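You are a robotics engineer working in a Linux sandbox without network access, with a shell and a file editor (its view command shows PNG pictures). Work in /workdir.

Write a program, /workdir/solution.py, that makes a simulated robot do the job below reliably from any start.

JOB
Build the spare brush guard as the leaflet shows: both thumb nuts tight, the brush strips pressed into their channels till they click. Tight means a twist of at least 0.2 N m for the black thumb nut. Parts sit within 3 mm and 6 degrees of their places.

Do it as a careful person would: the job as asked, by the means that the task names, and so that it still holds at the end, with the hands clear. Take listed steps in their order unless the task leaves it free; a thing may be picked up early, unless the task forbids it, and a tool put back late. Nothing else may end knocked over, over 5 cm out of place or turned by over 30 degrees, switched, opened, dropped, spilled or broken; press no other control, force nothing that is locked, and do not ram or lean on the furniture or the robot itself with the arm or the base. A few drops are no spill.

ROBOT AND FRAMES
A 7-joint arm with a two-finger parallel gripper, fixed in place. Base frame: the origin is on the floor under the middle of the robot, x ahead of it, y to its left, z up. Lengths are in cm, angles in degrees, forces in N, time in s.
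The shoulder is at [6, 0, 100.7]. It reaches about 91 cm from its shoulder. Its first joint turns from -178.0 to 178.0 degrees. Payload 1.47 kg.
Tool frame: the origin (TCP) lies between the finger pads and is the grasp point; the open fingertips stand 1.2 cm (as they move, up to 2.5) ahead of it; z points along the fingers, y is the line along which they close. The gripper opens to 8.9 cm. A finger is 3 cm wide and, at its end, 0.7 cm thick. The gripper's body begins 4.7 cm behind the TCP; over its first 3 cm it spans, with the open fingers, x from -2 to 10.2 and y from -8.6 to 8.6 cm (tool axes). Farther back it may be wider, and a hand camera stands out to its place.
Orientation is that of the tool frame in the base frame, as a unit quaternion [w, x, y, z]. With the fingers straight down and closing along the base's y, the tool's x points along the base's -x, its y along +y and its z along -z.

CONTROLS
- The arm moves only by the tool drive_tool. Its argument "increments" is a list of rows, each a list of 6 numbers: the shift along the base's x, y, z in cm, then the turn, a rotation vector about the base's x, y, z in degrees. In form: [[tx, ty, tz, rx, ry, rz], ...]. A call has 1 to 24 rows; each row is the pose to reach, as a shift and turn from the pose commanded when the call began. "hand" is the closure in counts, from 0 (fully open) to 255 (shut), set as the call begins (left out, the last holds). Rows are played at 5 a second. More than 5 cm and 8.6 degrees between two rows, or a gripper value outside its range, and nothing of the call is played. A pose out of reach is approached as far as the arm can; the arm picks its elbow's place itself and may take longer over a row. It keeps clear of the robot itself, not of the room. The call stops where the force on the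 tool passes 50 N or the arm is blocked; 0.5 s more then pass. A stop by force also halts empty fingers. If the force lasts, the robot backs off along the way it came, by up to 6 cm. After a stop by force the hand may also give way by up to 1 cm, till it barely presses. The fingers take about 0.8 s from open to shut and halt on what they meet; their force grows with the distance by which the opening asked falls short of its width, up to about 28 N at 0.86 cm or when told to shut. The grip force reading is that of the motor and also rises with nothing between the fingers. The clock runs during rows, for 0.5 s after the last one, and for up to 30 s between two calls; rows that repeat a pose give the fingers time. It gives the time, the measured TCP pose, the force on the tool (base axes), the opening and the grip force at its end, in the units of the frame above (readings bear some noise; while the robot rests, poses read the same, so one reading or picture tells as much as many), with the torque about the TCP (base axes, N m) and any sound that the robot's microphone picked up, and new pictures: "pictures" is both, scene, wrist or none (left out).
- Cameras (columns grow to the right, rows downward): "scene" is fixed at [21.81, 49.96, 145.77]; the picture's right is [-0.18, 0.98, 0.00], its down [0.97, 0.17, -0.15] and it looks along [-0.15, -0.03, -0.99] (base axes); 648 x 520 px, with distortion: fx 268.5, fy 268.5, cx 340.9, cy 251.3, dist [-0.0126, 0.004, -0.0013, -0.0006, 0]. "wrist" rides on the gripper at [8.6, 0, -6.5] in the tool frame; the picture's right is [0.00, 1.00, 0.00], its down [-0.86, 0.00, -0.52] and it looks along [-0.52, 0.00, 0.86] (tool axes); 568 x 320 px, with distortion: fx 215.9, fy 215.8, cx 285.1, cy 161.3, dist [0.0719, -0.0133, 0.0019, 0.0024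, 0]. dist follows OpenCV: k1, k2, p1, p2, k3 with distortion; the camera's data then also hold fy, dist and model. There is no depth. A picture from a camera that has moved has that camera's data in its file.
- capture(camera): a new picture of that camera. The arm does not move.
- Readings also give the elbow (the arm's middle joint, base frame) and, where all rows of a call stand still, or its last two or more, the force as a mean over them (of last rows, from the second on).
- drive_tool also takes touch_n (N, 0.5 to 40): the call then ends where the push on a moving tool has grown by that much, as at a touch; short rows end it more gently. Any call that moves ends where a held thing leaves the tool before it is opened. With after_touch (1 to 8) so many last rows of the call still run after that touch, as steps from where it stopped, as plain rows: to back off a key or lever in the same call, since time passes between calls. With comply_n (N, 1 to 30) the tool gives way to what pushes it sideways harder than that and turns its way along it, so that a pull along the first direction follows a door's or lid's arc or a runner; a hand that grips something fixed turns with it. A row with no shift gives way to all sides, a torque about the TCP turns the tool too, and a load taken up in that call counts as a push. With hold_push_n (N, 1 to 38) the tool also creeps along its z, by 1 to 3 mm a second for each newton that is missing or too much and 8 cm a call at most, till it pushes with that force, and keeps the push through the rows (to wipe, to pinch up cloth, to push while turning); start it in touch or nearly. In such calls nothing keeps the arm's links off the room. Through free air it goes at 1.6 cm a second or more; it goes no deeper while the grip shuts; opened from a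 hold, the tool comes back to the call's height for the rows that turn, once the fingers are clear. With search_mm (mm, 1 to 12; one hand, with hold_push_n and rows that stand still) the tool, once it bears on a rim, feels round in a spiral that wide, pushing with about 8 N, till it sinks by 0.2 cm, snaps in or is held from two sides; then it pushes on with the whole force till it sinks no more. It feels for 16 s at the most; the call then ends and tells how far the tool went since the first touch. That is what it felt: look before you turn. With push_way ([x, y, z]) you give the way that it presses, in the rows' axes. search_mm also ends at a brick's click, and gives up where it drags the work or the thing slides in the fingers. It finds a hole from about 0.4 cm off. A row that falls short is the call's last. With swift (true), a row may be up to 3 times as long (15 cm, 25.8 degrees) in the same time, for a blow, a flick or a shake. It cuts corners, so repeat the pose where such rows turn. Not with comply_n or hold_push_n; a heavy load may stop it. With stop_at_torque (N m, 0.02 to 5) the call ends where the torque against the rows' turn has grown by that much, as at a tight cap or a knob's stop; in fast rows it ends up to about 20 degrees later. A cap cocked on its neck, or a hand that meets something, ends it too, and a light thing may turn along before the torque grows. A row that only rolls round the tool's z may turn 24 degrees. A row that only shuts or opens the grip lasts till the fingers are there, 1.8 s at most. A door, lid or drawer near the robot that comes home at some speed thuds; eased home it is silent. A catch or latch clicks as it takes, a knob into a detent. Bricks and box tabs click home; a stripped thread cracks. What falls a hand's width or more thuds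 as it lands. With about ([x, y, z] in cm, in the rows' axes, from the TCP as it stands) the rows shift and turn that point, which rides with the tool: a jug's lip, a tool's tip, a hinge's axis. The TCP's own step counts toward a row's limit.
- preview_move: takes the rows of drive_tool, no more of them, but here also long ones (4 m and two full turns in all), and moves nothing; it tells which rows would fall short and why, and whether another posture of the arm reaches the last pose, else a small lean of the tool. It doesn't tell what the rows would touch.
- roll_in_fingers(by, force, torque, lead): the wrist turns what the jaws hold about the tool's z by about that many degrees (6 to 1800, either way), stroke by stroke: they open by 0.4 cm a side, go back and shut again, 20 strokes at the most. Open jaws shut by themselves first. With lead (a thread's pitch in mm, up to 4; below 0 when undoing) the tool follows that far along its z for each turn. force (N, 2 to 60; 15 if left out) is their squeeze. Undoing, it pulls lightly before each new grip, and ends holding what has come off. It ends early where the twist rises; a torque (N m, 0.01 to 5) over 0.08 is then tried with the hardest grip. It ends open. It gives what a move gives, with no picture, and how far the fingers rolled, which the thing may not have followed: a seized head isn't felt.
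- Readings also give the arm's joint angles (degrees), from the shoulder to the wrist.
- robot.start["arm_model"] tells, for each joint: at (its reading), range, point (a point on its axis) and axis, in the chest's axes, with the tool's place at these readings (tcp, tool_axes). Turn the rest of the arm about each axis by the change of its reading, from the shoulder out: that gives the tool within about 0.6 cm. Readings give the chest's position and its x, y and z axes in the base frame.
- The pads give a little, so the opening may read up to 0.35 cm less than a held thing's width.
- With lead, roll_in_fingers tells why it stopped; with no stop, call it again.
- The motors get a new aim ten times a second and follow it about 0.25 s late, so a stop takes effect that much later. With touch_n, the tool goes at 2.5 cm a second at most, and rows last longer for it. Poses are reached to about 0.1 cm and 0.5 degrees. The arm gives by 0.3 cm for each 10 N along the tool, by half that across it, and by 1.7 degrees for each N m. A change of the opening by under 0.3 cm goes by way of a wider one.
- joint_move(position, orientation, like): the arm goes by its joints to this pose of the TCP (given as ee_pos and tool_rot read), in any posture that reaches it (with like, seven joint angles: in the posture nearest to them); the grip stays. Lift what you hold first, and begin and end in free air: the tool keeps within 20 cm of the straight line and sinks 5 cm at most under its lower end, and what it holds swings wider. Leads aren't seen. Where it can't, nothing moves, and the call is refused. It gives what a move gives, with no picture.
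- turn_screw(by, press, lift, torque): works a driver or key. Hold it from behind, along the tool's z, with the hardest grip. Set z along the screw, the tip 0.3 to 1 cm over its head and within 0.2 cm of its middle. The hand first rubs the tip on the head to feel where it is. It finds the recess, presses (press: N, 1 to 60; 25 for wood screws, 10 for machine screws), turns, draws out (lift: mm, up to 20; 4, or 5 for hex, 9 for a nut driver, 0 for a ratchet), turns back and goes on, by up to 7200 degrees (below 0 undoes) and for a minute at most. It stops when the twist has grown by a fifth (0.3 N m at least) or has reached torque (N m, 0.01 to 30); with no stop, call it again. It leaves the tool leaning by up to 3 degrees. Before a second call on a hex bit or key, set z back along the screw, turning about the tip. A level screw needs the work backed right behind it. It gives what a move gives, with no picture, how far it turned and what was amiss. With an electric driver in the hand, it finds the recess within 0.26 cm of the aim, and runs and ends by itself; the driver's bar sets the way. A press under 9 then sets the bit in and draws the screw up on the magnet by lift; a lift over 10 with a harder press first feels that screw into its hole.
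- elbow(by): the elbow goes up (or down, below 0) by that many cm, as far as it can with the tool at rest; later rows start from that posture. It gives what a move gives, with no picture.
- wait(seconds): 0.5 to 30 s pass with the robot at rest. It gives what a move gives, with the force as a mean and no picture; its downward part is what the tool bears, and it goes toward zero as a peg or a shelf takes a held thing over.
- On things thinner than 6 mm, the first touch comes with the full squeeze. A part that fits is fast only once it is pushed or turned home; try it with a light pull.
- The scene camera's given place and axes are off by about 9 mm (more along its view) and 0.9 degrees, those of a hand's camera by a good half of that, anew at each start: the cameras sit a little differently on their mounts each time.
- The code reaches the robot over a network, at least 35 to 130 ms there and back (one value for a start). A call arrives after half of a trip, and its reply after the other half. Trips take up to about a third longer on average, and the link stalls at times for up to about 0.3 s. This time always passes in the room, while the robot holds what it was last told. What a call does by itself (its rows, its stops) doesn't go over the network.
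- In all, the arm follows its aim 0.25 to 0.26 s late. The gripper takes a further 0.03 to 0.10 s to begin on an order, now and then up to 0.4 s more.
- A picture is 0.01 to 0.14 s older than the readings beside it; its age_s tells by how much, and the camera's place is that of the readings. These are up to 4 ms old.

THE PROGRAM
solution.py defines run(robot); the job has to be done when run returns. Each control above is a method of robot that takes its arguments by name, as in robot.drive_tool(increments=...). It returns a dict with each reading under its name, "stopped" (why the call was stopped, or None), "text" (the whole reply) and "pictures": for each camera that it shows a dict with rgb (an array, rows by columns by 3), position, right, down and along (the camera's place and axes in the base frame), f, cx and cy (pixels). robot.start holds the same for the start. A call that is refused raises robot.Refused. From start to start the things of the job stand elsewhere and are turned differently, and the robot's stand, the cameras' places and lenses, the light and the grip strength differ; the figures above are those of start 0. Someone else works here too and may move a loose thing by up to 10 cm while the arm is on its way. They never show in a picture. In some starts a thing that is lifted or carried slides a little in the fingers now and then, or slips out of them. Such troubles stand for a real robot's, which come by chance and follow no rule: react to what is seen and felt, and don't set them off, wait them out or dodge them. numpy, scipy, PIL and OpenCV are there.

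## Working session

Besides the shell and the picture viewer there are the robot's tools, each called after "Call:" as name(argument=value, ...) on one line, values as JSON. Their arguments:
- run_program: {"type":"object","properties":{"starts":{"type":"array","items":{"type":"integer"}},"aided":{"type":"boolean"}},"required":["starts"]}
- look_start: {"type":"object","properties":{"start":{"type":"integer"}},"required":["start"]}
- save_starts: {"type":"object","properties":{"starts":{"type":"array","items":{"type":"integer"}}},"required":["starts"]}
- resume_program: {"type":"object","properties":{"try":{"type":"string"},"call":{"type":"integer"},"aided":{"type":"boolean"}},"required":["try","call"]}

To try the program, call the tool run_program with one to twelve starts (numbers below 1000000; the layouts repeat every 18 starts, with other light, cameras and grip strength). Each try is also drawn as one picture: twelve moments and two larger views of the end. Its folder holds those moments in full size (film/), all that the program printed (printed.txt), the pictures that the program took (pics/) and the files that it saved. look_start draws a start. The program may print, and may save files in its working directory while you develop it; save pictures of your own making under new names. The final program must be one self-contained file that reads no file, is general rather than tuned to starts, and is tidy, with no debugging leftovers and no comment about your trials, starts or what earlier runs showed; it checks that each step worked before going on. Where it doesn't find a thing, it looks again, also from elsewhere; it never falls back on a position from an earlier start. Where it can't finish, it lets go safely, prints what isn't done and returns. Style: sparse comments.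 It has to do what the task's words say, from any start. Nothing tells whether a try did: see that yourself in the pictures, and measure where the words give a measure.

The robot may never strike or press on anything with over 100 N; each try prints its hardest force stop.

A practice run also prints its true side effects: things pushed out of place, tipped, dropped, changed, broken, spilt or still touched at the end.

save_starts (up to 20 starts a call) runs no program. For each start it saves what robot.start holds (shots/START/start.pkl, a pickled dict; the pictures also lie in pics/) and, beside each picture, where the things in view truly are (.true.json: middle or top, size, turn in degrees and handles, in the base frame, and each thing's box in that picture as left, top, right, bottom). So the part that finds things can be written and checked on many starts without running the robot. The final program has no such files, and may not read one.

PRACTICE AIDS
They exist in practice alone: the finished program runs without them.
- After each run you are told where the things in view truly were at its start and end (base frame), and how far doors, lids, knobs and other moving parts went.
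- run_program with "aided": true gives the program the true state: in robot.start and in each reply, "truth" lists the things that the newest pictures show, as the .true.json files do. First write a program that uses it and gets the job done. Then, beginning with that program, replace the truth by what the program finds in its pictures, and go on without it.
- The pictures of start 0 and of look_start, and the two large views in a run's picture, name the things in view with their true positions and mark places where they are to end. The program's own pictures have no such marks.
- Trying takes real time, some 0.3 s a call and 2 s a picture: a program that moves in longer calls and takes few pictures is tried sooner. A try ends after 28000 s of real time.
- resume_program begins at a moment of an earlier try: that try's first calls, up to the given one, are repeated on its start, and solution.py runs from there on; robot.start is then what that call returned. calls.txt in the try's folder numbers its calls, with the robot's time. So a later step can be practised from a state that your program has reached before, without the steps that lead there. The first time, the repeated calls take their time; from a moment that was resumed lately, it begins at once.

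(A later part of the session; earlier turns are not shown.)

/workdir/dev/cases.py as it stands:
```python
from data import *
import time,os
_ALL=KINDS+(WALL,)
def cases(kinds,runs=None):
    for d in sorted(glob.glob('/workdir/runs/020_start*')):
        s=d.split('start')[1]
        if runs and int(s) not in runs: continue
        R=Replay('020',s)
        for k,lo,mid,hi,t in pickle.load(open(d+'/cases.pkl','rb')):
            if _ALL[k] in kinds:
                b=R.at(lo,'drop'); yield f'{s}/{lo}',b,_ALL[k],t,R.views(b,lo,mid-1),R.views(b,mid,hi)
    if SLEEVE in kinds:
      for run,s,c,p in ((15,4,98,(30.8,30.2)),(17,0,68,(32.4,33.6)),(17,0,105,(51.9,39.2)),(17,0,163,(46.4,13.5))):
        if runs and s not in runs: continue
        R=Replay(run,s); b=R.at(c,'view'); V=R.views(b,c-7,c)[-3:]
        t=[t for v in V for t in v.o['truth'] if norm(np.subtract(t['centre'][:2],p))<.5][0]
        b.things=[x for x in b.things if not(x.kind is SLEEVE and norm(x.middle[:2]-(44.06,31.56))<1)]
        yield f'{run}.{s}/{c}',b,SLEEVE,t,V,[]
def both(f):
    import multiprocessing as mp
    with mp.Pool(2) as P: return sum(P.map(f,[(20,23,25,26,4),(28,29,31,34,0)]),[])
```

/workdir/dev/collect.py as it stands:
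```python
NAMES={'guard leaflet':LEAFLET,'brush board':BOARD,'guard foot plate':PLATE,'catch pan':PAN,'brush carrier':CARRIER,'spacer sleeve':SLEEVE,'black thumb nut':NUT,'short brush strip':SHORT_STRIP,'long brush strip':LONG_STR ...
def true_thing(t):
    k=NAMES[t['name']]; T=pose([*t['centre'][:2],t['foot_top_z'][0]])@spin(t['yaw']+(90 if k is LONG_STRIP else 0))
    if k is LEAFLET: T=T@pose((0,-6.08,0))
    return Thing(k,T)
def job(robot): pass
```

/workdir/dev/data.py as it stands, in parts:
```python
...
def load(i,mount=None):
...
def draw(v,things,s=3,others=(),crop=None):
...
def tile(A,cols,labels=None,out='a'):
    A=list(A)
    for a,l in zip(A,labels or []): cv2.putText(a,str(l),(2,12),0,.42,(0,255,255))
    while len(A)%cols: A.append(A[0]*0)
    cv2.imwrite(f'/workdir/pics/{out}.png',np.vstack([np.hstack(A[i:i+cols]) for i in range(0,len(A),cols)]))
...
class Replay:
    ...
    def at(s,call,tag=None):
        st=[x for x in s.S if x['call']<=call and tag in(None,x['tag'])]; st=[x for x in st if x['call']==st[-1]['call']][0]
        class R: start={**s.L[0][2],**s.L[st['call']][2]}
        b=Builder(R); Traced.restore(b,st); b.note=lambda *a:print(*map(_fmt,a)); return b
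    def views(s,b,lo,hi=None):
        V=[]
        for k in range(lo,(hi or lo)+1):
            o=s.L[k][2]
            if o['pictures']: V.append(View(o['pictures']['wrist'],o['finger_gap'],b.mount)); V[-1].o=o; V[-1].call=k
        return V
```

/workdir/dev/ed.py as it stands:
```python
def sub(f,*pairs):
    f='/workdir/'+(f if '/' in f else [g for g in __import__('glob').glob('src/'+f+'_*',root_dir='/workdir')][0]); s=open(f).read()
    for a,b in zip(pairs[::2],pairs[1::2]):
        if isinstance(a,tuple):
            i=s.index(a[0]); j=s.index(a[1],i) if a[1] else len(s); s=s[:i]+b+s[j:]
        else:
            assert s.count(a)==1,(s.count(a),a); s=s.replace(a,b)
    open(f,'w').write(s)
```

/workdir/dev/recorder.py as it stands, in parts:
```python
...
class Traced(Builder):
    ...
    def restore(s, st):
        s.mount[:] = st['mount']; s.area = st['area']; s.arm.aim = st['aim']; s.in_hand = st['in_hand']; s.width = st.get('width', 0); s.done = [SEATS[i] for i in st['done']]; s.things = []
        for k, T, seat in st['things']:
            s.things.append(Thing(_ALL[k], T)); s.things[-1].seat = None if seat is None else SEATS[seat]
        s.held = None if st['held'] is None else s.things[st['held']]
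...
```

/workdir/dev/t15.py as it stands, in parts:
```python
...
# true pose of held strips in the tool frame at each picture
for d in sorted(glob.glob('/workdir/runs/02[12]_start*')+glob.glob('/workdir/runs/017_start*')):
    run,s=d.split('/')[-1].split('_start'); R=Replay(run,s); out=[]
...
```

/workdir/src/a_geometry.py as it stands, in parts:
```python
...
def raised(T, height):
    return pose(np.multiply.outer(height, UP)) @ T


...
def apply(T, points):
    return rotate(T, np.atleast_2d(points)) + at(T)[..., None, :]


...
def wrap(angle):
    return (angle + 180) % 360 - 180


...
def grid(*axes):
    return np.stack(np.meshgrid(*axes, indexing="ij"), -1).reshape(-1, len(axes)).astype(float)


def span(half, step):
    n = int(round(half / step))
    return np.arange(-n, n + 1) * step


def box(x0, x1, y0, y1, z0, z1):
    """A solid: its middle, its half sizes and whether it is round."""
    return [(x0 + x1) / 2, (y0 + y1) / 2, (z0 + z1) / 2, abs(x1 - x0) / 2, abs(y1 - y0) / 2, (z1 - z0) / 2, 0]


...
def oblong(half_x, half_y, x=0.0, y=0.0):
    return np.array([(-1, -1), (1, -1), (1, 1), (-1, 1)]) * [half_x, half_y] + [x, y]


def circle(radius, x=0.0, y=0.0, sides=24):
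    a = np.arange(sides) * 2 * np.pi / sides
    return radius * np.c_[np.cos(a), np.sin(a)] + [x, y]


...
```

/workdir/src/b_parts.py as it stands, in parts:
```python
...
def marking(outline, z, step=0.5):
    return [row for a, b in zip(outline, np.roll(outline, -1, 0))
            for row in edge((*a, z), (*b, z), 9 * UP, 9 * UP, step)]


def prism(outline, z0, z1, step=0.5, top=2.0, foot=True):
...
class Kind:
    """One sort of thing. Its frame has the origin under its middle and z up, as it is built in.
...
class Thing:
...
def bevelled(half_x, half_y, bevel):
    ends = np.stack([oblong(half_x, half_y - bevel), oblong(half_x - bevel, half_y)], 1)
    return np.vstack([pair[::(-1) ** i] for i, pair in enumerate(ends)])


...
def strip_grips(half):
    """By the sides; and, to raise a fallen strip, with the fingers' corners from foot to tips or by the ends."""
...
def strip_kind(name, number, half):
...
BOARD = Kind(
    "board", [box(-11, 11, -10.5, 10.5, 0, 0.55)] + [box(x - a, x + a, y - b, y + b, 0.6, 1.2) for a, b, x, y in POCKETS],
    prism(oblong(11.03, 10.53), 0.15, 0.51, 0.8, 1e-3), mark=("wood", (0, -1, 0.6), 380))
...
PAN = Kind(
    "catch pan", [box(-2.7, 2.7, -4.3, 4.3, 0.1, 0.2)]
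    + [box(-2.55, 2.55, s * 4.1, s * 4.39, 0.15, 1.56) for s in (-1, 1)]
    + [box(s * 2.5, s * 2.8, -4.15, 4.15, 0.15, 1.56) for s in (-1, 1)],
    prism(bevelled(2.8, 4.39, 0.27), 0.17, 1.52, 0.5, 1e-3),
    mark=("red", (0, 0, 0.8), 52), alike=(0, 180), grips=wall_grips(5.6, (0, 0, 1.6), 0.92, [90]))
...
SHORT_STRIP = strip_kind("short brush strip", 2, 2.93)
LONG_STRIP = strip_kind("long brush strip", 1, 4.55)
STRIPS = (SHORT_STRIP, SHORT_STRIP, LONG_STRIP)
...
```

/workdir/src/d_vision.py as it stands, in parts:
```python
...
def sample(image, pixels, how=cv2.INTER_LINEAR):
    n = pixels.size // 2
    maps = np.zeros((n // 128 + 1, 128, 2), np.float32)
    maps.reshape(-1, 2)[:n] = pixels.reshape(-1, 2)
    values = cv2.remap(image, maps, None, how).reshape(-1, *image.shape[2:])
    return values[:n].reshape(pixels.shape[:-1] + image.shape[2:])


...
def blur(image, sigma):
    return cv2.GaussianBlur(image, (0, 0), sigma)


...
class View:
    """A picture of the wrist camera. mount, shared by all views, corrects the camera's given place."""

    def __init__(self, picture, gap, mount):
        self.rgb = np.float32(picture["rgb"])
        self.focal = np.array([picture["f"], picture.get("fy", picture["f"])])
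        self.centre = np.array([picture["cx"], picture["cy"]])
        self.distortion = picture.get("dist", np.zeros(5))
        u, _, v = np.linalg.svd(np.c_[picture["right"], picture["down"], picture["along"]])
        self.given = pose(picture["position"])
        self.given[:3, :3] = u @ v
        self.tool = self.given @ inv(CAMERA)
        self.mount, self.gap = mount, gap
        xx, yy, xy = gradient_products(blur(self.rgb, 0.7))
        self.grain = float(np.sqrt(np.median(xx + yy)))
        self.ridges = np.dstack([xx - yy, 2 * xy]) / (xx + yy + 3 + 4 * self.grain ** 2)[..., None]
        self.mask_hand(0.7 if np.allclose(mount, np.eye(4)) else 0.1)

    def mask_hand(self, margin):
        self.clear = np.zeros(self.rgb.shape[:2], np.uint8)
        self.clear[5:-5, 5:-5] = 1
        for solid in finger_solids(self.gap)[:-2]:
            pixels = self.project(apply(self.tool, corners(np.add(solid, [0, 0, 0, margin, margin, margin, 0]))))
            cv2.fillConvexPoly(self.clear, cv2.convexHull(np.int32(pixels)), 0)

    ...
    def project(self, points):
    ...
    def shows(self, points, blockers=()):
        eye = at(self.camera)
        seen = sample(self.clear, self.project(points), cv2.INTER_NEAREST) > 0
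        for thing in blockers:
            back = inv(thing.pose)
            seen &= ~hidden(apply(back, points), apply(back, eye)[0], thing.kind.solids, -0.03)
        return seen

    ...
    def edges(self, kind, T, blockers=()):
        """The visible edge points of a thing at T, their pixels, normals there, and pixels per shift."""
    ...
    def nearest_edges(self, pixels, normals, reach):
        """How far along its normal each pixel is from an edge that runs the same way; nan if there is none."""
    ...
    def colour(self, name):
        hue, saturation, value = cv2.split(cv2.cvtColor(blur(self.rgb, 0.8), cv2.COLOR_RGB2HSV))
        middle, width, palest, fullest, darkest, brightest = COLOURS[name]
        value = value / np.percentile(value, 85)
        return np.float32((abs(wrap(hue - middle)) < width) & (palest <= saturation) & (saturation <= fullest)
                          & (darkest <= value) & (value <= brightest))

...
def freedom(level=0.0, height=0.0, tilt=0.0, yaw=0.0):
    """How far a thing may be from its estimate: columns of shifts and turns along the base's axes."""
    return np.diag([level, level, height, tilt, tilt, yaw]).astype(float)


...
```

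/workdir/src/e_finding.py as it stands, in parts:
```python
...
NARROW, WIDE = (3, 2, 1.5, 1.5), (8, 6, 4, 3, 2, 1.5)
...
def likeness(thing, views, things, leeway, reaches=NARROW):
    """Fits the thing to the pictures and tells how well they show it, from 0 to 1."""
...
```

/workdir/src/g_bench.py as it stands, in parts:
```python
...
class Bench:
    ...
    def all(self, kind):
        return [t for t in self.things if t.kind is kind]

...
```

View /workdir/pics/a.png

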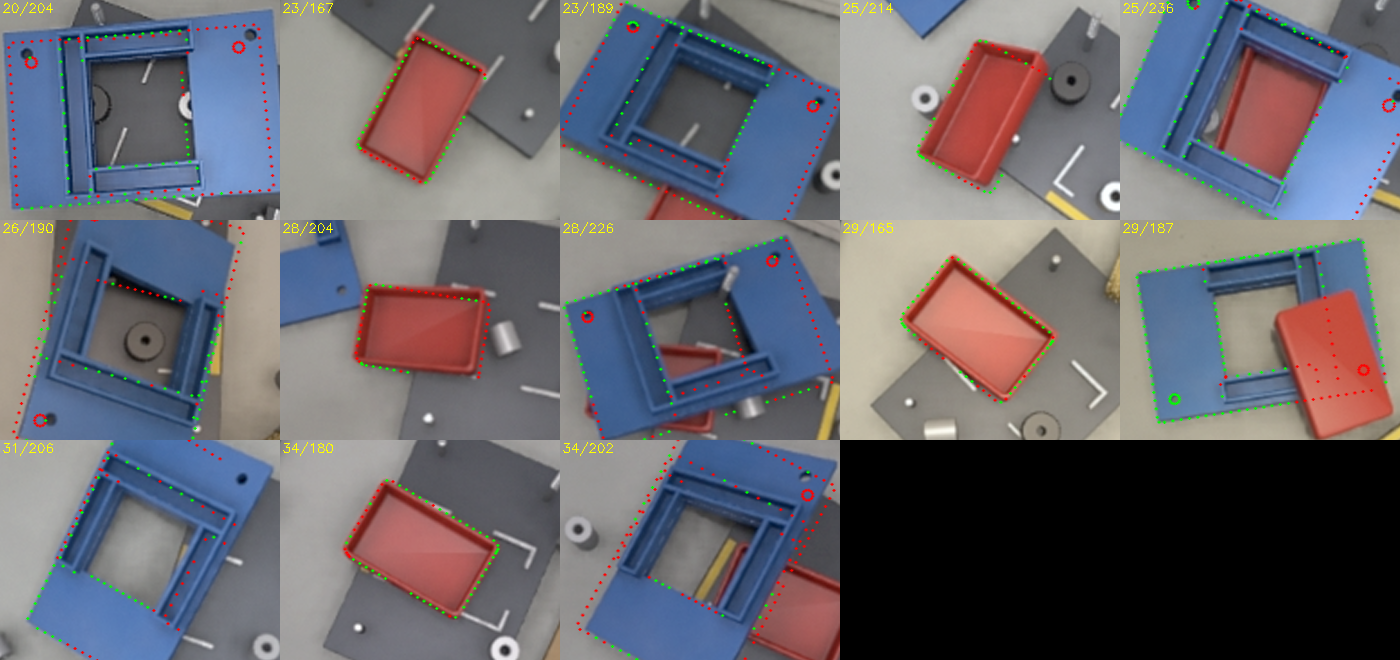

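```bash
cd /workdir/dev && python - <<'E'
from ed import sub
sub('e','''                found.append((thing, score, weight))
    return max(found, key=lambda f: f[1])
''','''                found.append((thing, score, weight))
    found.sort(key=lambda f: -f[1])
    if kinds[0].loose and len(views) > 1 and 0.25 < found[0][1] < 0.85:
        found += [(*perched(thing, views, things), weight) for thing, _, weight in found[:3]]
    return max(found, key=lambda f: f[1])
''','''def recognise(kinds''','''def perched(thing, views, things):
    """The best fit of a thing that may rest tilted on others, and its likeness less a doubt."""
    reaches = NARROW * 2 if thing.kind.round else (14, 11) + WIDE + NARROW
    guesses = [Thing(thing.kind, raised(thing.pose, lift)) for lift in np.arange(0.3, 1 + thing.kind.radius / 5, 0.8)]
    scores = [likeness(guess, views, things, freedom(0.5, 0.5, 10, 8), reaches) for guess in guesses]
    return guesses[np.argmax(scores)], max(scores) - 0.08


def recognise(kinds''')
E
python t21.py big
```

```text
20/204 brush c tilt 3 z [76.6, 78.9] 2s: TOOK q0.87 e0.09 tilt3 |  plan 2
23/167 catch p tilt 12 z [74.0, 77.5] 1s: TOOK q0.80 e0.80 tilt7 |  plan 6
23/189 brush c tilt 12 z [75.0, 79.5] 2s: TOOK q0.81 e0.09 tilt12 |  plan 5
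25/214 catch p tilt 29 z [74.0, 78.1] 1s: TOOK q0.85 e0.12 tilt30 |  plan inf
25/236 brush c tilt 8 z [75.4, 79.1] 2s: TOOK q0.88 e0.15 tilt8 |  plan 0
26/190 brush c tilt 22 z [75.2, 81.8] 2s: TOOK q0.80 e0.06 tilt22 |  plan 4
28/204 catch p tilt 16 z [74.0, 78.0] 1s: TOOK q0.70 e0.39 tilt15 |  plan 2
28/226 brush c tilt 17 z [75.0, 79.8] 2s: TOOK q0.81 e0.08 tilt17 |  plan 2
29/165 catch p tilt 0 z [75.6, 77.2] 1s: TOOK q0.74 e0.49 tilt0 |  plan 3
29/187 brush c tilt 0 z [74.0, 75.4] 2s: TOOK q0.75 e0.04 tilt0 |  plan 0
31/206 brush c tilt 15 z [74.0, 78.6] 2s: TOOK q0.79 e0.11 tilt15 |  plan 2
34/180 catch p tilt 0 z [75.6, 77.2] 1s: TOOK q0.83 e0.91 tilt2 |  plan inf
34/202 brush c tilt 22 z [74.0, 79.4] 2s: TOOK q0.85 e0.08 tilt23 |  plan 15
```

```bash
cd /workdir/dev && grep -n "def perched" -A8 ../src/e_finding.py | head -12; cat > t22.py <<'E'
from data import *
A=[]
for run,s in ((21,37),(21,41),(22,44),(22,48)):
    R=Replay(run,s); c=int([l for l in open(R.dir+'/notes.txt') if 'inspect catch' in l][0].split()[0]); b=R.at(c+1,'fill'); V=R.views(b,c-3,c)[-2:]
    pan=b.all(PAN)[0]
    for v in V[:1]:
        im=draw(v,[pan],5,crop=(700,520))
        c0=(v.project(pan.middle)+.5)*5
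        for p in v.project(apply(pan.pose,np.array(marking(oblong(2.6,4.2),.2))[:,:3])): cv2.circle(im,tuple(np.int32(((p+.5)*5-.5+[350-int(c0[0]),260-int(c0[1])])*16)),16,(255,255,0),-1,cv2.LINE_AA,4)
        A.append(im)
tile(A,2)
E
python t22.py
```

```text
77:def perched(thing, views, things):
78-    """The best fit of a thing that may rest tilted on others, and its likeness less a doubt."""
79-    reaches = NARROW * 2 if thing.kind.round else (14, 11) + WIDE + NARROW
80-    guesses = [Thing(thing.kind, raised(thing.pose, lift)) for lift in np.arange(0.3, 1 + thing.kind.radius / 5, 0.8)]
81-    scores = [likeness(guess, views, things, freedom(0.5, 0.5, 10, 8), reaches) for guess in guesses]
82-    return guesses[np.argmax(scores)], max(scores) - 0.08
83-
84-
85-def recognise(kinds, place, ground, views, things):
```

View /workdir/pics/a.png

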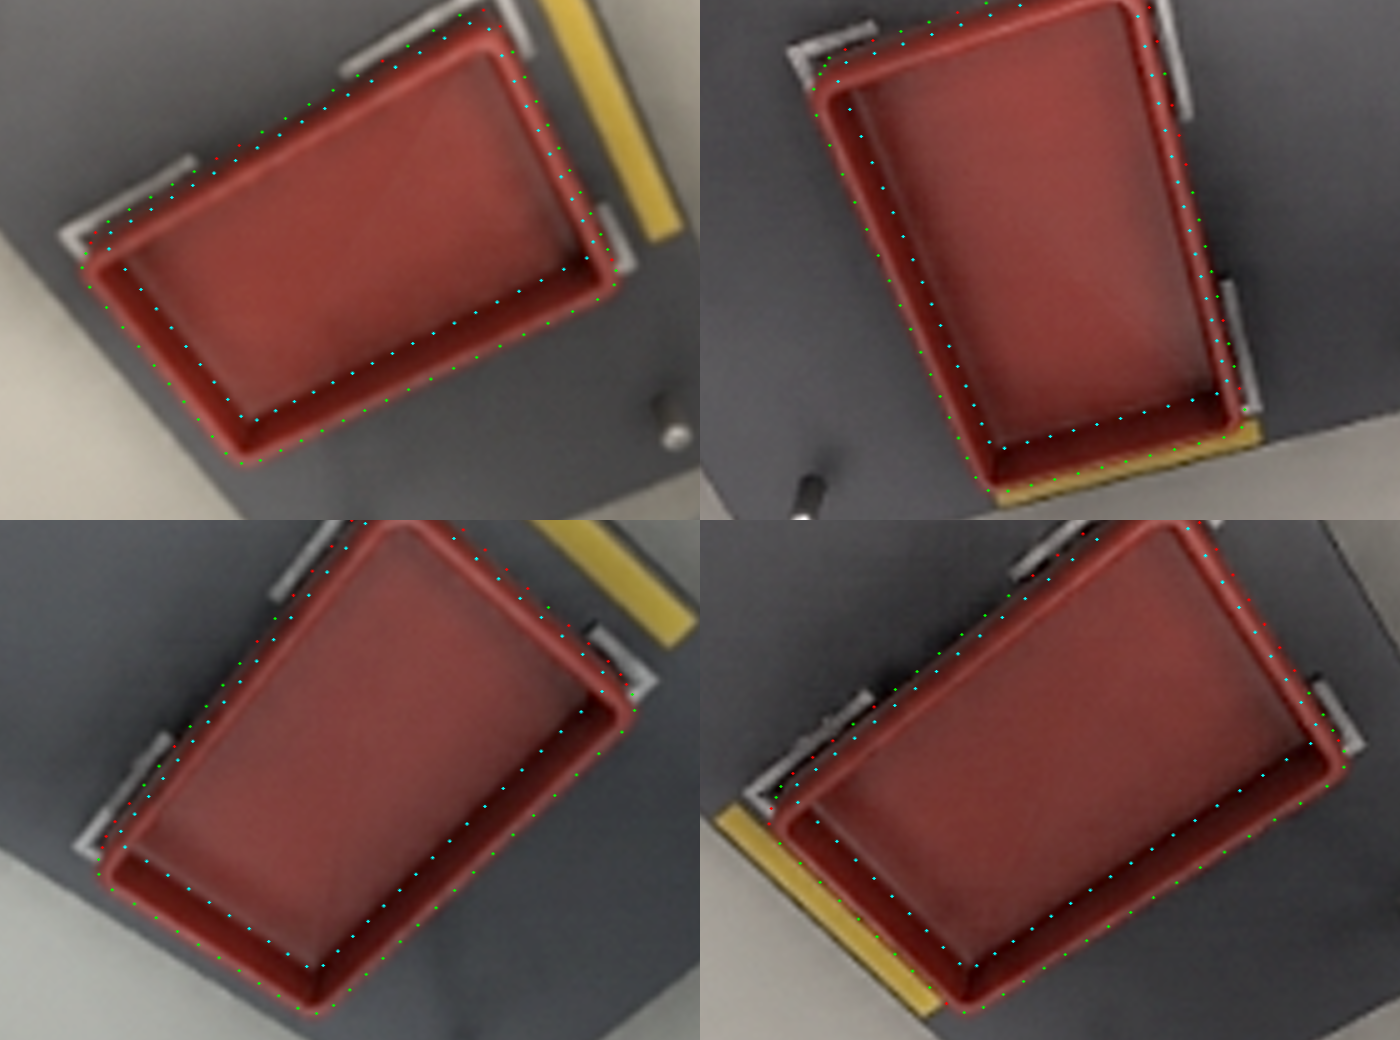

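```bash
cd /workdir/dev && cat > t23.py <<'E'
from data import *
D=[]
for d in sorted(glob.glob('/workdir/runs/02[12]_start*')):
    R=Replay(*d.split('/')[-1].split('_start')); c=int([l for l in open(R.dir+'/notes.txt') if 'inspect catch' in l][0].split()[0]); b=R.at(c+1,'fill'); D+=[(b.all(PAN)[0].pose,v) for v in R.views(b,c-3,c)[-2:]]
for name,mk,zs,ws in (('rim',lambda w,z:marking(oblong(2.8-w,4.39-w),z),(1.4,1.5,1.56),(.15,.2,.25,.3,.35)),('floor',lambda w,z:marking(oblong(2.8-w,4.39-w),z),(.2,.3),(.2,.25,.3,.35,.4,.45,.5)),('outer',lambda w,z:marking(oblong(2.8-w,4.39-w),z),(1.4,1.5,1.6),(-.05,0,.03,.06))):
    for z in zs:
        out=[]
        for w in ws:
            S=[box(-2.7,2.7,-4.3,4.3,.1,.2)]+[box(-2.55, 2.55, s * 4.2, s * 4.39, 0.15, 1.5) for s in (-1, 1)]+ [box(s * 2.6, s * 2.8, -4.15, 4.15, 0.15, 1.5) for s in (-1, 1)]
            k=Kind('x',S,mk(w,z)); m=[]
            for T,v in D:
                P,uv,n,_=v.edges(k,T); m+=list(v.nearest_edges(uv,n,1.5))
            out.append(np.mean(np.abs(m)<.6))
        print(name,z,ws,np.array(out))
E
python t23.py
```

```text
rim 1.4 (0.15, 0.2, 0.25, 0.3, 0.35) [0.47 0.57 0.6  0.31 0.14]
rim 1.5 (0.15, 0.2, 0.25, 0.3, 0.35) [0.29 0.58 0.73 0.45 0.17]
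rim 1.56 (0.15, 0.2, 0.25, 0.3, 0.35) [0.26 0.5  0.74 0.54 0.25]
floor 0.2 (0.2, 0.25, 0.3, 0.35, 0.4, 0.45, 0.5) [0.22 0.37 0.52 0.51 0.47 0.42 0.32]
floor 0.3 (0.2, 0.25, 0.3, 0.35, 0.4, 0.45, 0.5) [0.16 0.24 0.4  0.54 0.58 0.52 0.36]
outer 1.4 (-0.05, 0, 0.03, 0.06) [0.5  0.46 0.44 0.56]
outer 1.5 (-0.05, 0, 0.03, 0.06) [0.4  0.64 0.64 0.56]
outer 1.6 (-0.05, 0, 0.03, 0.06) [0.26 0.56 0.71 0.69]
```

```bash
cd /workdir/dev && python - <<'E'
from ed import sub
sub('b','''    prism(bevelled(2.8, 4.39, 0.27), 0.17, 1.52, 0.5, 1e-3),''','''    prism(bevelled(2.78, 4.37, 0.27), 0.17, 1.57, 0.5, 1e-3) + marking(oblong(2.44, 4.03), 0.27, 0.8)
    + marking(oblong(2.55, 4.14), 1.55),''')
E
python t21.py big | grep catch; python t21.py strip
```

```text
23/167 catch p tilt 12 z [74.0, 77.5] 1s: TOOK q0.80 e0.05 tilt12 |  plan 1
25/214 catch p tilt 29 z [74.0, 78.1] 1s: TOOK q0.63 e1.28 tilt0 |  plan inf
28/204 catch p tilt 16 z [74.0, 78.0] 1s: TOOK q0.80 e0.10 tilt15 |  plan 2
29/165 catch p tilt 0 z [75.6, 77.2] 1s: TOOK q0.87 e0.11 tilt1 |  plan 4
34/180 catch p tilt 0 z [75.6, 77.2] 1s: TOOK q0.86 e0.06 tilt0 |  plan 1
20/162 short b tilt 90 z [74.5, 75.7] 3s: 
20/183 long br tilt 89 z [73.9, 77.8] 5s: TOOK q0.54 e12.05 tilt100 |  plan inf
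23/124 short b tilt 0 z [74.0, 80.7] 2s: TOOK q0.71 e0.22 tilt3 |  plan 1
23/146 long br tilt 95 z [74.0, 75.7] 5s:  q0.43 e0.41 tilt90 | 
25/168 short b tilt 0 z [74.6, 81.3] 3s: TOOK q0.69 e0.12 tilt0 |  plan 0
25/189 long br tilt 96 z [74.0, 76.8] 5s: TOOK q0.52 e18.44 tilt93 |  plan inf
26/163 short b tilt 95 z [74.6, 76.4] 3s:  q0.22 e1.52 tilt90 | 
28/162 short b tilt 0 z [74.6, 81.3] 4s: TOOK q0.71 e0.12 tilt0 |  plan 5
28/183 long br tilt 89 z [75.1, 76.4] 5s: 
29/121 short b tilt 67 z [74.5, 78.2] 3s: TOOK q0.65 e12.98 tilt4 |  plan inf
29/143 long br tilt 81 z [73.9, 76.5] 4s: TOOK q0.60 e8.65 tilt94 |  plan inf
31/163 short b tilt 89 z [74.5, 75.8] 3s: TOOK q0.53 e12.86 tilt90 |  plan inf
31/185 long br tilt 79 z [75.1, 77.5] 6s: 
34/136 short b tilt 90 z [74.5, 78.2] 3s: 
34/158 long br tilt 0 z [75.2, 81.9] 6s: TOOK q0.69 e0.27 tilt2 |  plan 2
```

View /workdir/pics/a.png

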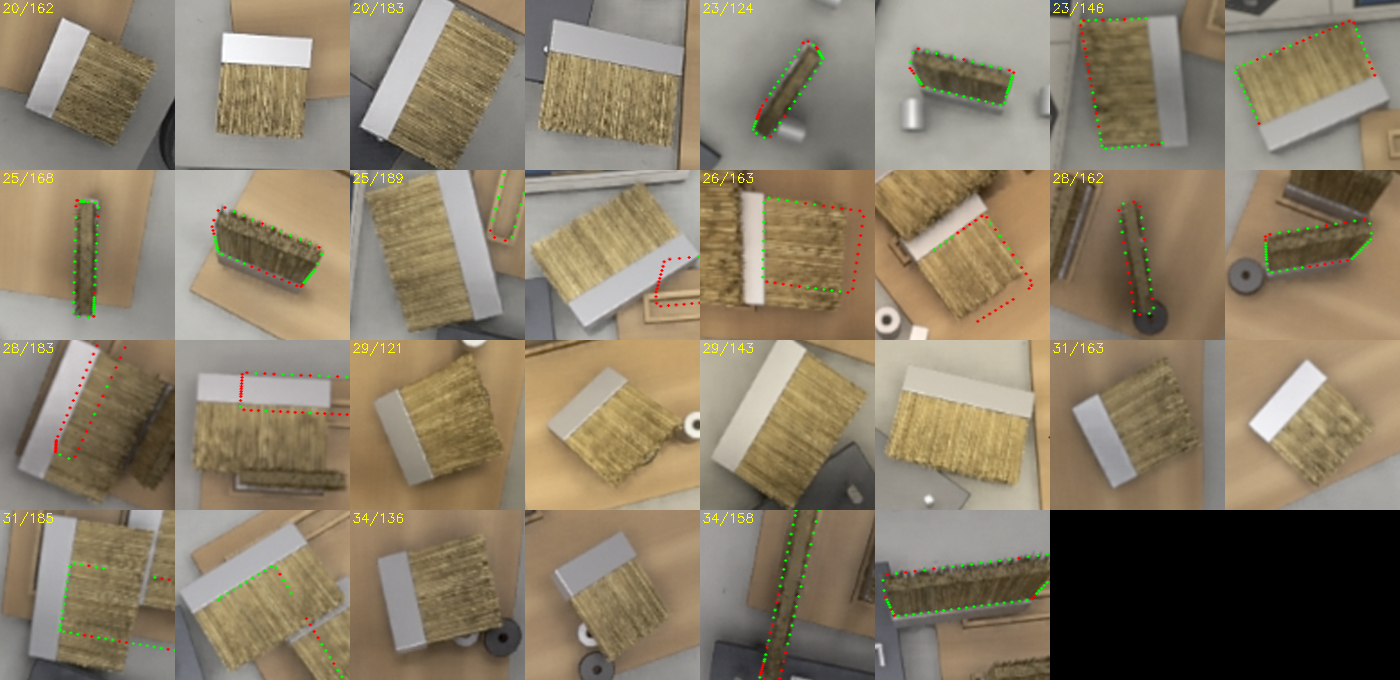

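```bash
cd /workdir/dev && cat > t24.py <<'E'
from cases import *
A=[]
for name,b,k,t,V,C in cases([LONG_STRIP,SHORT_STRIP]):
    if name not in ('23/146','26/163','29/121','31/185','25/189','34/136'): continue
    v=V[1]; h,s,val=cv2.split(cv2.cvtColor(blur(v.rgb,.8),cv2.COLOR_RGB2HSV)); 
    rough=cv2.medianBlur(np.uint8(np.minimum(255,1000*abs(val/(blur(val,1.5)+1e-3)-1))),9)/1000
    base=(abs(wrap(h-40))<12)&(s>.3)
    c=v.project(np.array(t['centre'])); M=np.array([[1,0,115-int(c[0])],[0,1,110-int(c[1])]],float)
    hh=cv2.applyColorMap(np.uint8(np.clip((h-25)*10,0,255)),cv2.COLORMAP_JET)*base[...,None]
    rr=cv2.applyColorMap(np.uint8(np.clip(rough*8000,0,255)),cv2.COLORMAP_JET)*base[...,None]
    A+=[cv2.warpAffine(np.uint8(i),M,(230,220)) for i in (v.rgb[...,::-1],hh,rr)]
tile(A,6)
E
python t24.py
```

```text
(no output)
```

View /workdir/pics/a.png

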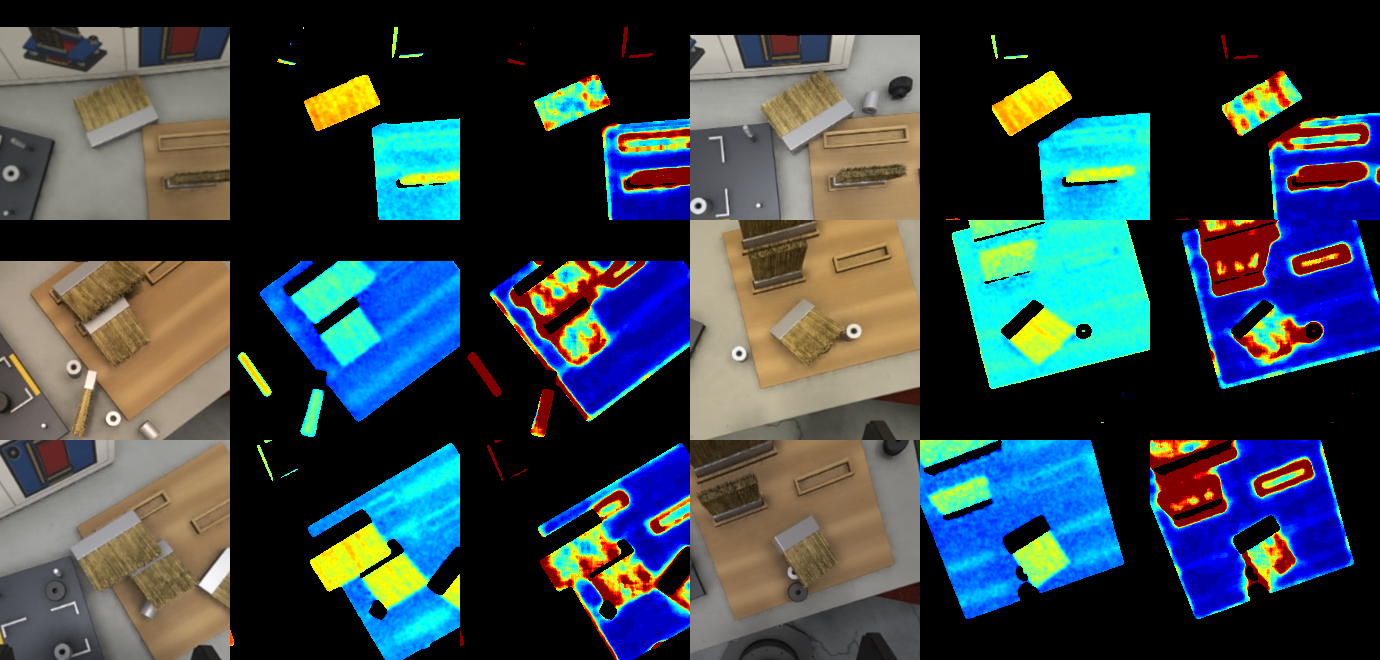

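```bash
cd /workdir/dev && cat > t25.py <<'E'
from cases import *
def bal(v):
    im=blur(v.rgb,.8); px=im[::4,::4].reshape(-1,3)+1; m=px.max(1); grey=px[(px.min(1)>.68*m)&(m>np.percentile(m,40))]
    g=np.median(grey/grey.mean(1,keepdims=True),0); return cv2.cvtColor(im/g,cv2.COLOR_RGB2HSV),cv2.cvtColor(im,cv2.COLOR_RGB2HSV)
for d in sorted(glob.glob('/workdir/runs/02[012]_start*')):
    R=Replay(*d.split('/')[-1].split('_start')); c=[x for x in R.S if sum(k in(5,6) for k,_,_ in x['things'])==3][0]['call']; b=R.at(c); V=R.views(b,0,140)
    bd=b.all(BOARD)[0]; W=[];B=[]
    for v in V:
        P=apply(bd.pose,grid(span(10,1),np.arange(-9,0),[.6])); P=P[v.shows(P,[t for t in b.things if t.kind.loose])]
        Q=np.vstack([(lambda p:p[v.shows(p,[o for o in b.things if o.kind.loose and o is not t])])(apply(t.pose,t.kind.swatch[1])) for t in b.things if t.kind in STRIPS])
        if len(P)<40 and len(Q)<40: continue
        I,J=bal(v)
        if len(P)>=40: W.append(np.r_[np.median(sample(I,v.project(P)),0)[:2],np.median(sample(J,v.project(P)),0)[0]])
        if len(Q)>=40: B.append(np.r_[np.median(sample(I,v.project(Q)),0)[:2],np.median(sample(J,v.project(Q)),0)[0]])
    W=np.array(W);B=np.array(B); f=lambda a,n=0:'-'.join(f'{x:.{n}f}' for x in np.percentile(a,(3,50,97)))
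    print(d[-2:],'wood',f(W[:,0]),f(W[:,1],2),'raw',f(W[:,2]),' bristle',f(B[:,0]),f(B[:,1],2),'raw',f(B[:,2]))
E
python t25.py
```

```text
20 wood 32-32-33 0.40-0.42-0.44 raw 33-33-33  bristle 39-40-41 0.46-0.48-0.59 raw 38-40-41
23 wood 32-33-34 0.40-0.42-0.44 raw 34-35-36  bristle 38-39-40 0.46-0.53-0.60 raw 39-40-41
25 wood 32-34-35 0.40-0.41-0.43 raw 33-35-35  bristle 38-40-41 0.43-0.48-0.58 raw 39-40-41
26 wood 32-33-34 0.41-0.43-0.46 raw 30-31-31  bristle 38-39-218 0.05-0.53-0.64 raw 29-35-36
28 wood 32-32-32 0.41-0.42-0.44 raw 31-31-32  bristle 37-39-40 0.47-0.52-0.58 raw 36-38-39
29 wood 33-34-35 0.41-0.42-0.44 raw 35-35-35  bristle 38-39-40 0.49-0.57-0.64 raw 37-38-39
31 wood 32-32-33 0.40-0.42-0.44 raw 32-33-33  bristle 38-39-40 0.43-0.50-0.56 raw 38-39-40
34 wood 31-32-33 0.40-0.42-0.43 raw 31-31-32  bristle 37-39-40 0.44-0.53-0.63 raw 37-38-39Traceback (most recent call last):
  File "/workdir/dev/t25.py", line 10, in <module>
    Q=np.vstack([(lambda p:p[v.shows(p,[o for o in b.things if o.kind.loose and o is not t])])(apply(t.pose,t.kind.swatch[1])) for t in b.things if t.kind in STRIPS])
    return _nx.concatenate(arrs, 0, dtype=dtype, casting=casting)
           ~~~~~~~~~~~~~~~^^^^^^^^^^^^^^^^^^^^^^^^^^^^^^^^^^^^^^^
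ValueError: need at least one array to concatenate
```

```bash
cd /workdir/dev && python - <<'E'
from ed import sub
sub('d','''        hue, saturation, value = cv2.split(cv2.cvtColor(blur(self.rgb, 0.8), cv2.COLOR_RGB2HSV))
''','''        hue, saturation, value = self.hsv
''','''        value = value / np.percentile(value, 85)
''','','''        self.mask_hand(0.7''','''        self.hsv = balanced_hsv(blur(self.rgb, 1.0))
        self.mask_hand(0.7''','''class View:''','''def balanced_hsv(image):
    """Hue, saturation and brightness, with the colour cast and the exposure taken out."""
    pixels = image[::4, ::4].reshape(-1, 3) + 1
    value = pixels.max(1)
    greys = pixels[np.argsort(-pixels.min(1))[:len(pixels) // 4]]
    cast = np.median(greys / greys.mean(1, keepdims=True), 0)
    return cv2.split(cv2.cvtColor(np.float32(image / cast / np.percentile(value, 85)), cv2.COLOR_RGB2HSV))


class View:''','"bristle": (40, 12, 0.35, 1, 0.07, 0.62)','"bristle": (41.5, 5.5, 0.36, 1, 0.07, 9)')
E
cat > t26.py <<'E'
from cases import *
def work(ds):
  out=[]
  for d in ds:
    R=Replay(*d.split('/')[-1].split('_start')); W=[];B=[]
    for st in [x for x in R.S if x['tag']=='view' and sum(k in(5,6) for k,_,_ in x['things'])==3][::2]:
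        b=R.at(st['call'],'view'); v=R.views(b,st['call'])[0]; bd=b.all(BOARD)[0]; m=v.colour('bristle')
        P=apply(bd.pose,grid(span(10,1),np.arange(-9,0),[.6])); P=P[v.shows(P,[t for t in b.things if t.kind.loose])]
        if len(P)>=40 and not b.held: W.append(sample(m,v.project(P)).mean())
        for t in b.things:
            if t.kind in STRIPS and t is not b.held:
                Q=apply(t.pose,t.kind.swatch[1]); Q=Q[v.shows(Q,[o for o in b.things if o.kind.loose and o is not t])]
                if len(Q)>=30: B.append(sample(m,v.project(Q)).mean())
    out.append(f'{d[-2:]} wood {np.percentile(W,(50,90,100))} bristle {np.percentile(B,(0,10,50))}')
  return out
import multiprocessing as mp
D=sorted(glob.glob('/workdir/runs/02[12]_start*'))
with mp.Pool(2) as P: print('\n'.join(sum(P.map(work,[D[::2],D[1::2]]),[])))
E
python t26.py
```

```text
37 wood [0.   0.01 0.01] bristle [0.51 0.92 1.  ]
41 wood [0.   0.01 0.05] bristle [0.29 0.82 0.99]
36 wood [0.   0.01 0.01] bristle [0.88 0.93 1.  ]
40 wood [0.   0.   0.01] bristle [0.83 0.93 1.  ]
44 wood [0.   0.01 0.13] bristle [0.   0.01 0.93]
46 wood [0. 0. 0.] bristle [0.74 0.83 1.  ]
48 wood [0.   0.07 0.11] bristle [0.55 0.78 0.98]
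50 wood [0.   0.01 0.01] bristle [0.73 0.83 1.  ]
38 wood [0.   0.01 0.13] bristle [0.36 0.71 0.94]
43 wood [0.   0.01 0.03] bristle [0.69 0.93 1.  ]
39 wood [0.   0.01 0.07] bristle [0.79 0.84 1.  ]
42 wood [0. 0. 0.] bristle [0.9  0.97 1.  ]
45 wood [0.   0.02 0.05] bristle [0.5  0.81 0.99]
47 wood [0.   0.   0.02] bristle [0.73 0.95 1.  ]
49 wood [0. 0. 0.] bristle [0.64 0.99 1.  ]
51 wood [0.   0.02 0.07] bristle [0.96 0.99 1.  ]
```

```bash
cd /workdir/dev && python - <<'E'
from ed import sub
sub('d',('def balanced_hsv','class View:'),'''def colour_cast(image):
    pixels = image[::4, ::4].reshape(-1, 3) + 1
    greys = pixels[np.argsort(-pixels.min(1))[:len(pixels) // 4]]
    return np.median(greys / greys.mean(1, keepdims=True), 0)


''','''        self.hsv = balanced_hsv(blur(self.rgb, 1.0))
''','''        casts.append(colour_cast(self.rgb))
        white = np.median(casts, 0) * np.percentile(self.rgb.max(2), 85)
        self.hsv = cv2.split(cv2.cvtColor(blur(self.rgb, 1.0) / np.float32(white), cv2.COLOR_RGB2HSV))
''','gap, mount):','gap, mount, casts):','''mount, shared by all views, corrects the camera's given place."""''','''All views share mount, which corrects its given place, and the colour casts."""')
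sub('g','self.mount = np.eye(4)','self.mount, self.casts = np.eye(4), []','self.arm.gap, self.mount)','self.arm.gap, self.mount, self.casts)')
sub('dev/data.py',"V=[View(o['pictures']['wrist'],o['finger_gap'],mount) for o in L]","casts=[]; V=[View(o['pictures']['wrist'],o['finger_gap'],mount,casts) for o in L]","o['finger_gap'],b.mount))","o['finger_gap'],b.mount,b.casts))",
"Traced.restore(b,st);","Traced.restore(b,st); b.casts=list(s.casts);","s.S=pickle.load(open(s.dir+'/states.pkl','rb'))","s.S=pickle.load(open(s.dir+'/states.pkl','rb')); s.casts=[colour_cast(np.float32(o['pictures']['wrist']['rgb'])) for _,_,o in s.L[1:40] if o['pictures']]")
sub('b',('def strip_kind','def leaflet_edges'),'''def strip_kind(name, number, half):
    bristles = np.array(prism(oblong(half - 0.08, 0.42), 2.0, 6.5, 0.5, 1e-3))
    bristles[:, :2] *= 1 + np.outer(bristles[:, 2] - 2, (0.022 / half, 0.073))
    spine = np.array(prism(oblong(half, 0.5), 0, 2, 0.8, 1e-3))
    return Kind(
        name, [box(-half, half, -0.5, 0.5, 0, 2), box(0.06 - half, half - 0.06, -0.44, 0.44, 2, 6.55)],
        np.vstack([bristles, spine[spine[:, 2] < 1.9]]), number, mark=("bristle", (0, 0, 4.3), 7 * half),
        swatch=("bristle", grid(span(half - 0.6, 0.4), [0], (2.8, 3.8, 4.8, 5.8))),
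        alike=(0, 180), tumbles=[(90, 0, 0), (0, 90, 0), (180, 0, 0)], grips=strip_grips(half))


''')
E
python t26.py | tr '\n' '|' | sed 's/wood//g; s/bristle//g'; echo; python t21.py strip
```

```text
37  [0.   0.01 0.01]  [0.51 0.92 1.  ]|41  [0.   0.01 0.05]  [0.29 0.82 0.99]|36  [0.   0.01 0.01]  [0.88 0.93 1.  ]|40  [0.   0.   0.01]  [0.83 0.93 1.  ]|44  [0.   0.01 0.13]  [0.   0.01 0.93]|46  [0. 0. 0.]  [0.74 0.83 1.  ]|48  [0.   0.07 0.11]  [0.55 0.78 0.98]|50  [0.   0.01 0.01]  [0.73 0.83 1.  ]|38  [0.   0.01 0.13]  [0.36 0.71 0.94]|43  [0.   0.01 0.03]  [0.69 0.93 1.  ]|39  [0.   0.01 0.07]  [0.79 0.84 1.  ]|42  [0. 0. 0.]  [0.9  0.97 1.  ]|45  [0.   0.02 0.05]  [0.5  0.81 0.99]|47  [0.   0.   0.02]  [0.73 0.95 1.  ]|49  [0. 0. 0.]  [0.64 0.99 1.  ]|51  [0.   0.02 0.07]  [0.96 0.99 1.  ]|
20/162 short b tilt 90 z [74.5, 75.7] 2s: TOOK q0.65 e0.06 tilt90 |  plan 24
20/183 long br tilt 89 z [73.9, 77.8] 4s: TOOK q0.64 e0.36 tilt86 |  plan 51
23/124 short b tilt 0 z [74.0, 80.7] 2s: TOOK q0.70 e0.26 tilt3 |  plan 1
23/146 long br tilt 95 z [74.0, 75.7] 4s: TOOK q0.62 e0.40 tilt90 |  plan inf
25/168 short b tilt 0 z [74.6, 81.3] 3s: TOOK q0.69 e0.13 tilt0 |  plan 0
25/189 long br tilt 96 z [74.0, 76.8] 3s: TOOK q0.60 e0.13 tilt92 |  plan inf
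26/163 short b tilt 95 z [74.6, 76.4] 4s: TOOK q0.55 e10.46 tilt89 |  plan 19
28/162 short b tilt 0 z [74.6, 81.3] 3s: TOOK q0.71 e0.12 tilt0 |  plan 5
28/183 long br tilt 89 z [75.1, 76.4] 4s: TOOK q0.58 e0.18 tilt88 |  plan inf
29/121 short b tilt 67 z [74.5, 78.2] 3s: TOOK q0.65 e1.37 tilt90 |  plan 14
29/143 long br tilt 81 z [73.9, 76.5] 5s: TOOK q0.65 e3.77 tilt90 |  plan inf
31/163 short b tilt 89 z [74.5, 75.8] 3s: TOOK q0.62 e0.20 tilt90 |  plan 43
31/185 long br tilt 79 z [75.1, 77.5] 6s: TOOK q0.69 e1.84 tilt101 |  plan inf
34/136 short b tilt 90 z [74.5, 78.2] 4s: TOOK q0.56 e1.41 tilt90 |  plan 21
34/158 long br tilt 0 z [75.2, 81.9] 6s: TOOK q0.69 e0.29 tilt2 |  plan 2  File "<stdin>", line 27
    ''')
    ^
SyntaxError: unterminated triple-quoted string literal (detected at line 27)
```

View /workdir/pics/a.png

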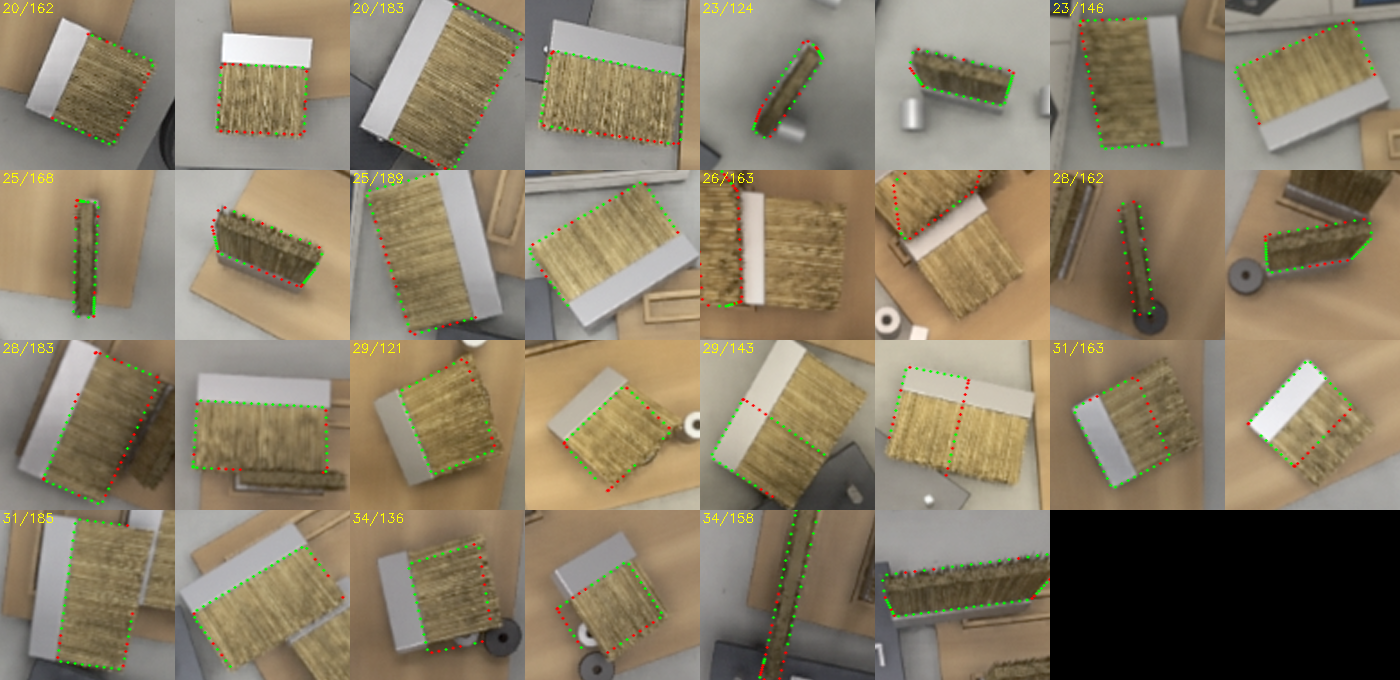

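```bash
cd /workdir/dev && python - <<'E'
from ed import sub
sub('d',('def balanced_hsv','class View:'),'''def colour_cast(image):
    pixels = image[::4, ::4].reshape(-1, 3) + 1
    greys = pixels[np.argsort(-pixels.min(1))[:len(pixels) // 4]]
    return np.median(greys / greys.mean(1, keepdims=True), 0)


''','''        self.hsv = balanced_hsv(blur(self.rgb, 1.0))
''','''        casts.append(colour_cast(self.rgb))
        white = np.median(casts, 0) * np.percentile(self.rgb.max(2), 85)
        self.hsv = cv2.split(cv2.cvtColor(blur(self.rgb, 1.0) / np.float32(white), cv2.COLOR_RGB2HSV))
''','gap, mount):','gap, mount, casts):',"mount, shared by all views, corrects the camera's given place.","All views share mount, which corrects its given place, and casts.")
sub('g','self.mount = np.eye(4)','self.mount, self.casts = np.eye(4), []','self.arm.gap, self.mount)','self.arm.gap, self.mount, self.casts)')
sub('dev/data.py',"V=[View(o['pictures']['wrist'],o['finger_gap'],mount) for o in L]","casts=[]; V=[View(o['pictures']['wrist'],o['finger_gap'],mount,casts) for o in L]","o['finger_gap'],b.mount))","o['finger_gap'],b.mount,b.casts))",
"Traced.restore(b,st);","Traced.restore(b,st); b.casts=list(s.casts);","s.S=pickle.load(open(s.dir+'/states.pkl','rb'))","s.S=pickle.load(open(s.dir+'/states.pkl','rb')); s.casts=[colour_cast(np.float32(o['pictures']['wrist']['rgb'])) for _,_,o in s.L[1:40] if o['pictures']]")
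sub('b',('def strip_kind','def leaflet_edges'),'''def strip_kind(name, number, half):
    bristles = np.array(prism(oblong(half - 0.08, 0.42), 2.0, 6.5, 0.5, 1e-3))
    bristles[:, :2] *= 1 + np.outer(bristles[:, 2] - 2, (0.022 / half, 0.073))
    spine = np.array(prism(oblong(half, 0.5), 0, 2, 0.8, 1e-3))
    return Kind(
        name, [box(-half, half, -0.5, 0.5, 0, 2), box(0.06 - half, half - 0.06, -0.44, 0.44, 2, 6.55)],
        np.vstack([bristles, spine[spine[:, 2] < 1.9]]), number, mark=("bristle", (0, 0, 4.3), 7 * half),
        swatch=("bristle", grid(span(half - 0.6, 0.4), [0], (2.8, 3.8, 4.8, 5.8))),
        alike=(0, 180), tumbles=[(90, 0, 0), (0, 90, 0), (180, 0, 0)], grips=strip_grips(half))


''')
E
python t26.py | tr '\n' '|' | sed 's/wood//g; s/bristle//g'; echo; python t21.py strip
```

```text
37  [0.   0.01 0.01]  [0.5  0.91 1.  ]|41  [0. 0. 0.]  [0.3  0.8  0.98]|36  [0.   0.01 0.01]  [0.86 0.91 1.  ]|40  [0. 0. 0.]  [0.74 0.88 1.  ]|44  [0.   0.   0.01]  [0.   0.01 0.89]|46  [0. 0. 0.]  [0.67 0.8  1.  ]|48  [0.   0.   0.01]  [0.5  0.77 0.98]|50  [0.   0.01 0.01]  [0.65 0.74 0.99]|38  [0. 0. 0.]  [0.3  0.7  0.97]|43  [0.   0.01 0.03]  [0.66 0.93 0.99]|39  [0. 0. 0.]  [0.72 0.84 1.  ]|42  [0.   0.   0.01]  [0.9  0.96 1.  ]|45  [0.   0.01 0.02]  [0.5  0.67 0.98]|47  [0.   0.   0.02]  [0.67 0.9  1.  ]|49  [0. 0. 0.]  [0.59 0.95 1.  ]|51  [0. 0. 0.]  [0.86 0.98 1.  ]|
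20/162 short b tilt 90 z [74.5, 75.7] 3s: TOOK q0.65 e0.10 tilt90 |  plan 24
20/183 long br tilt 89 z [73.9, 77.8] 5s: TOOK q0.66 e0.28 tilt83 |  plan 57
23/124 short b tilt 0 z [74.0, 80.7] 3s: 
23/146 long br tilt 95 z [74.0, 75.7] 6s: TOOK q0.65 e0.12 tilt99 |  plan inf
25/168 short b tilt 0 z [74.6, 81.3] 4s: TOOK q0.74 e0.11 tilt180 |  plan inf
25/189 long br tilt 96 z [74.0, 76.8] 4s: TOOK q0.55 e0.15 tilt100 |  plan inf
26/163 short b tilt 95 z [74.6, 76.4] 4s: TOOK q0.56 e10.45 tilt90 |  plan 19
28/162 short b tilt 0 z [74.6, 81.3] 4s: TOOK q0.70 e0.11 tilt0 |  plan 5
28/183 long br tilt 89 z [75.1, 76.4] 7s: TOOK q0.60 e0.11 tilt91 |  plan inf
29/121 short b tilt 67 z [74.5, 78.2] 4s: TOOK q0.64 e0.10 tilt67 |  plan 12
29/143 long br tilt 81 z [73.9, 76.5] 6s: TOOK q0.65 e0.72 tilt90 |  plan inf
31/163 short b tilt 89 z [74.5, 75.8] 4s: TOOK q0.71 e0.20 tilt90 |  plan 15
31/185 long br tilt 79 z [75.1, 77.5] 7s: TOOK q0.70 e0.17 tilt74 |  plan inf
34/136 short b tilt 90 z [74.5, 78.2] 4s: TOOK q0.54 e1.29 tilt90 |  plan 22
34/158 long br tilt 0 z [75.2, 81.9] 7s: TOOK q0.65 e0.68 tilt180 |  plan inf
```

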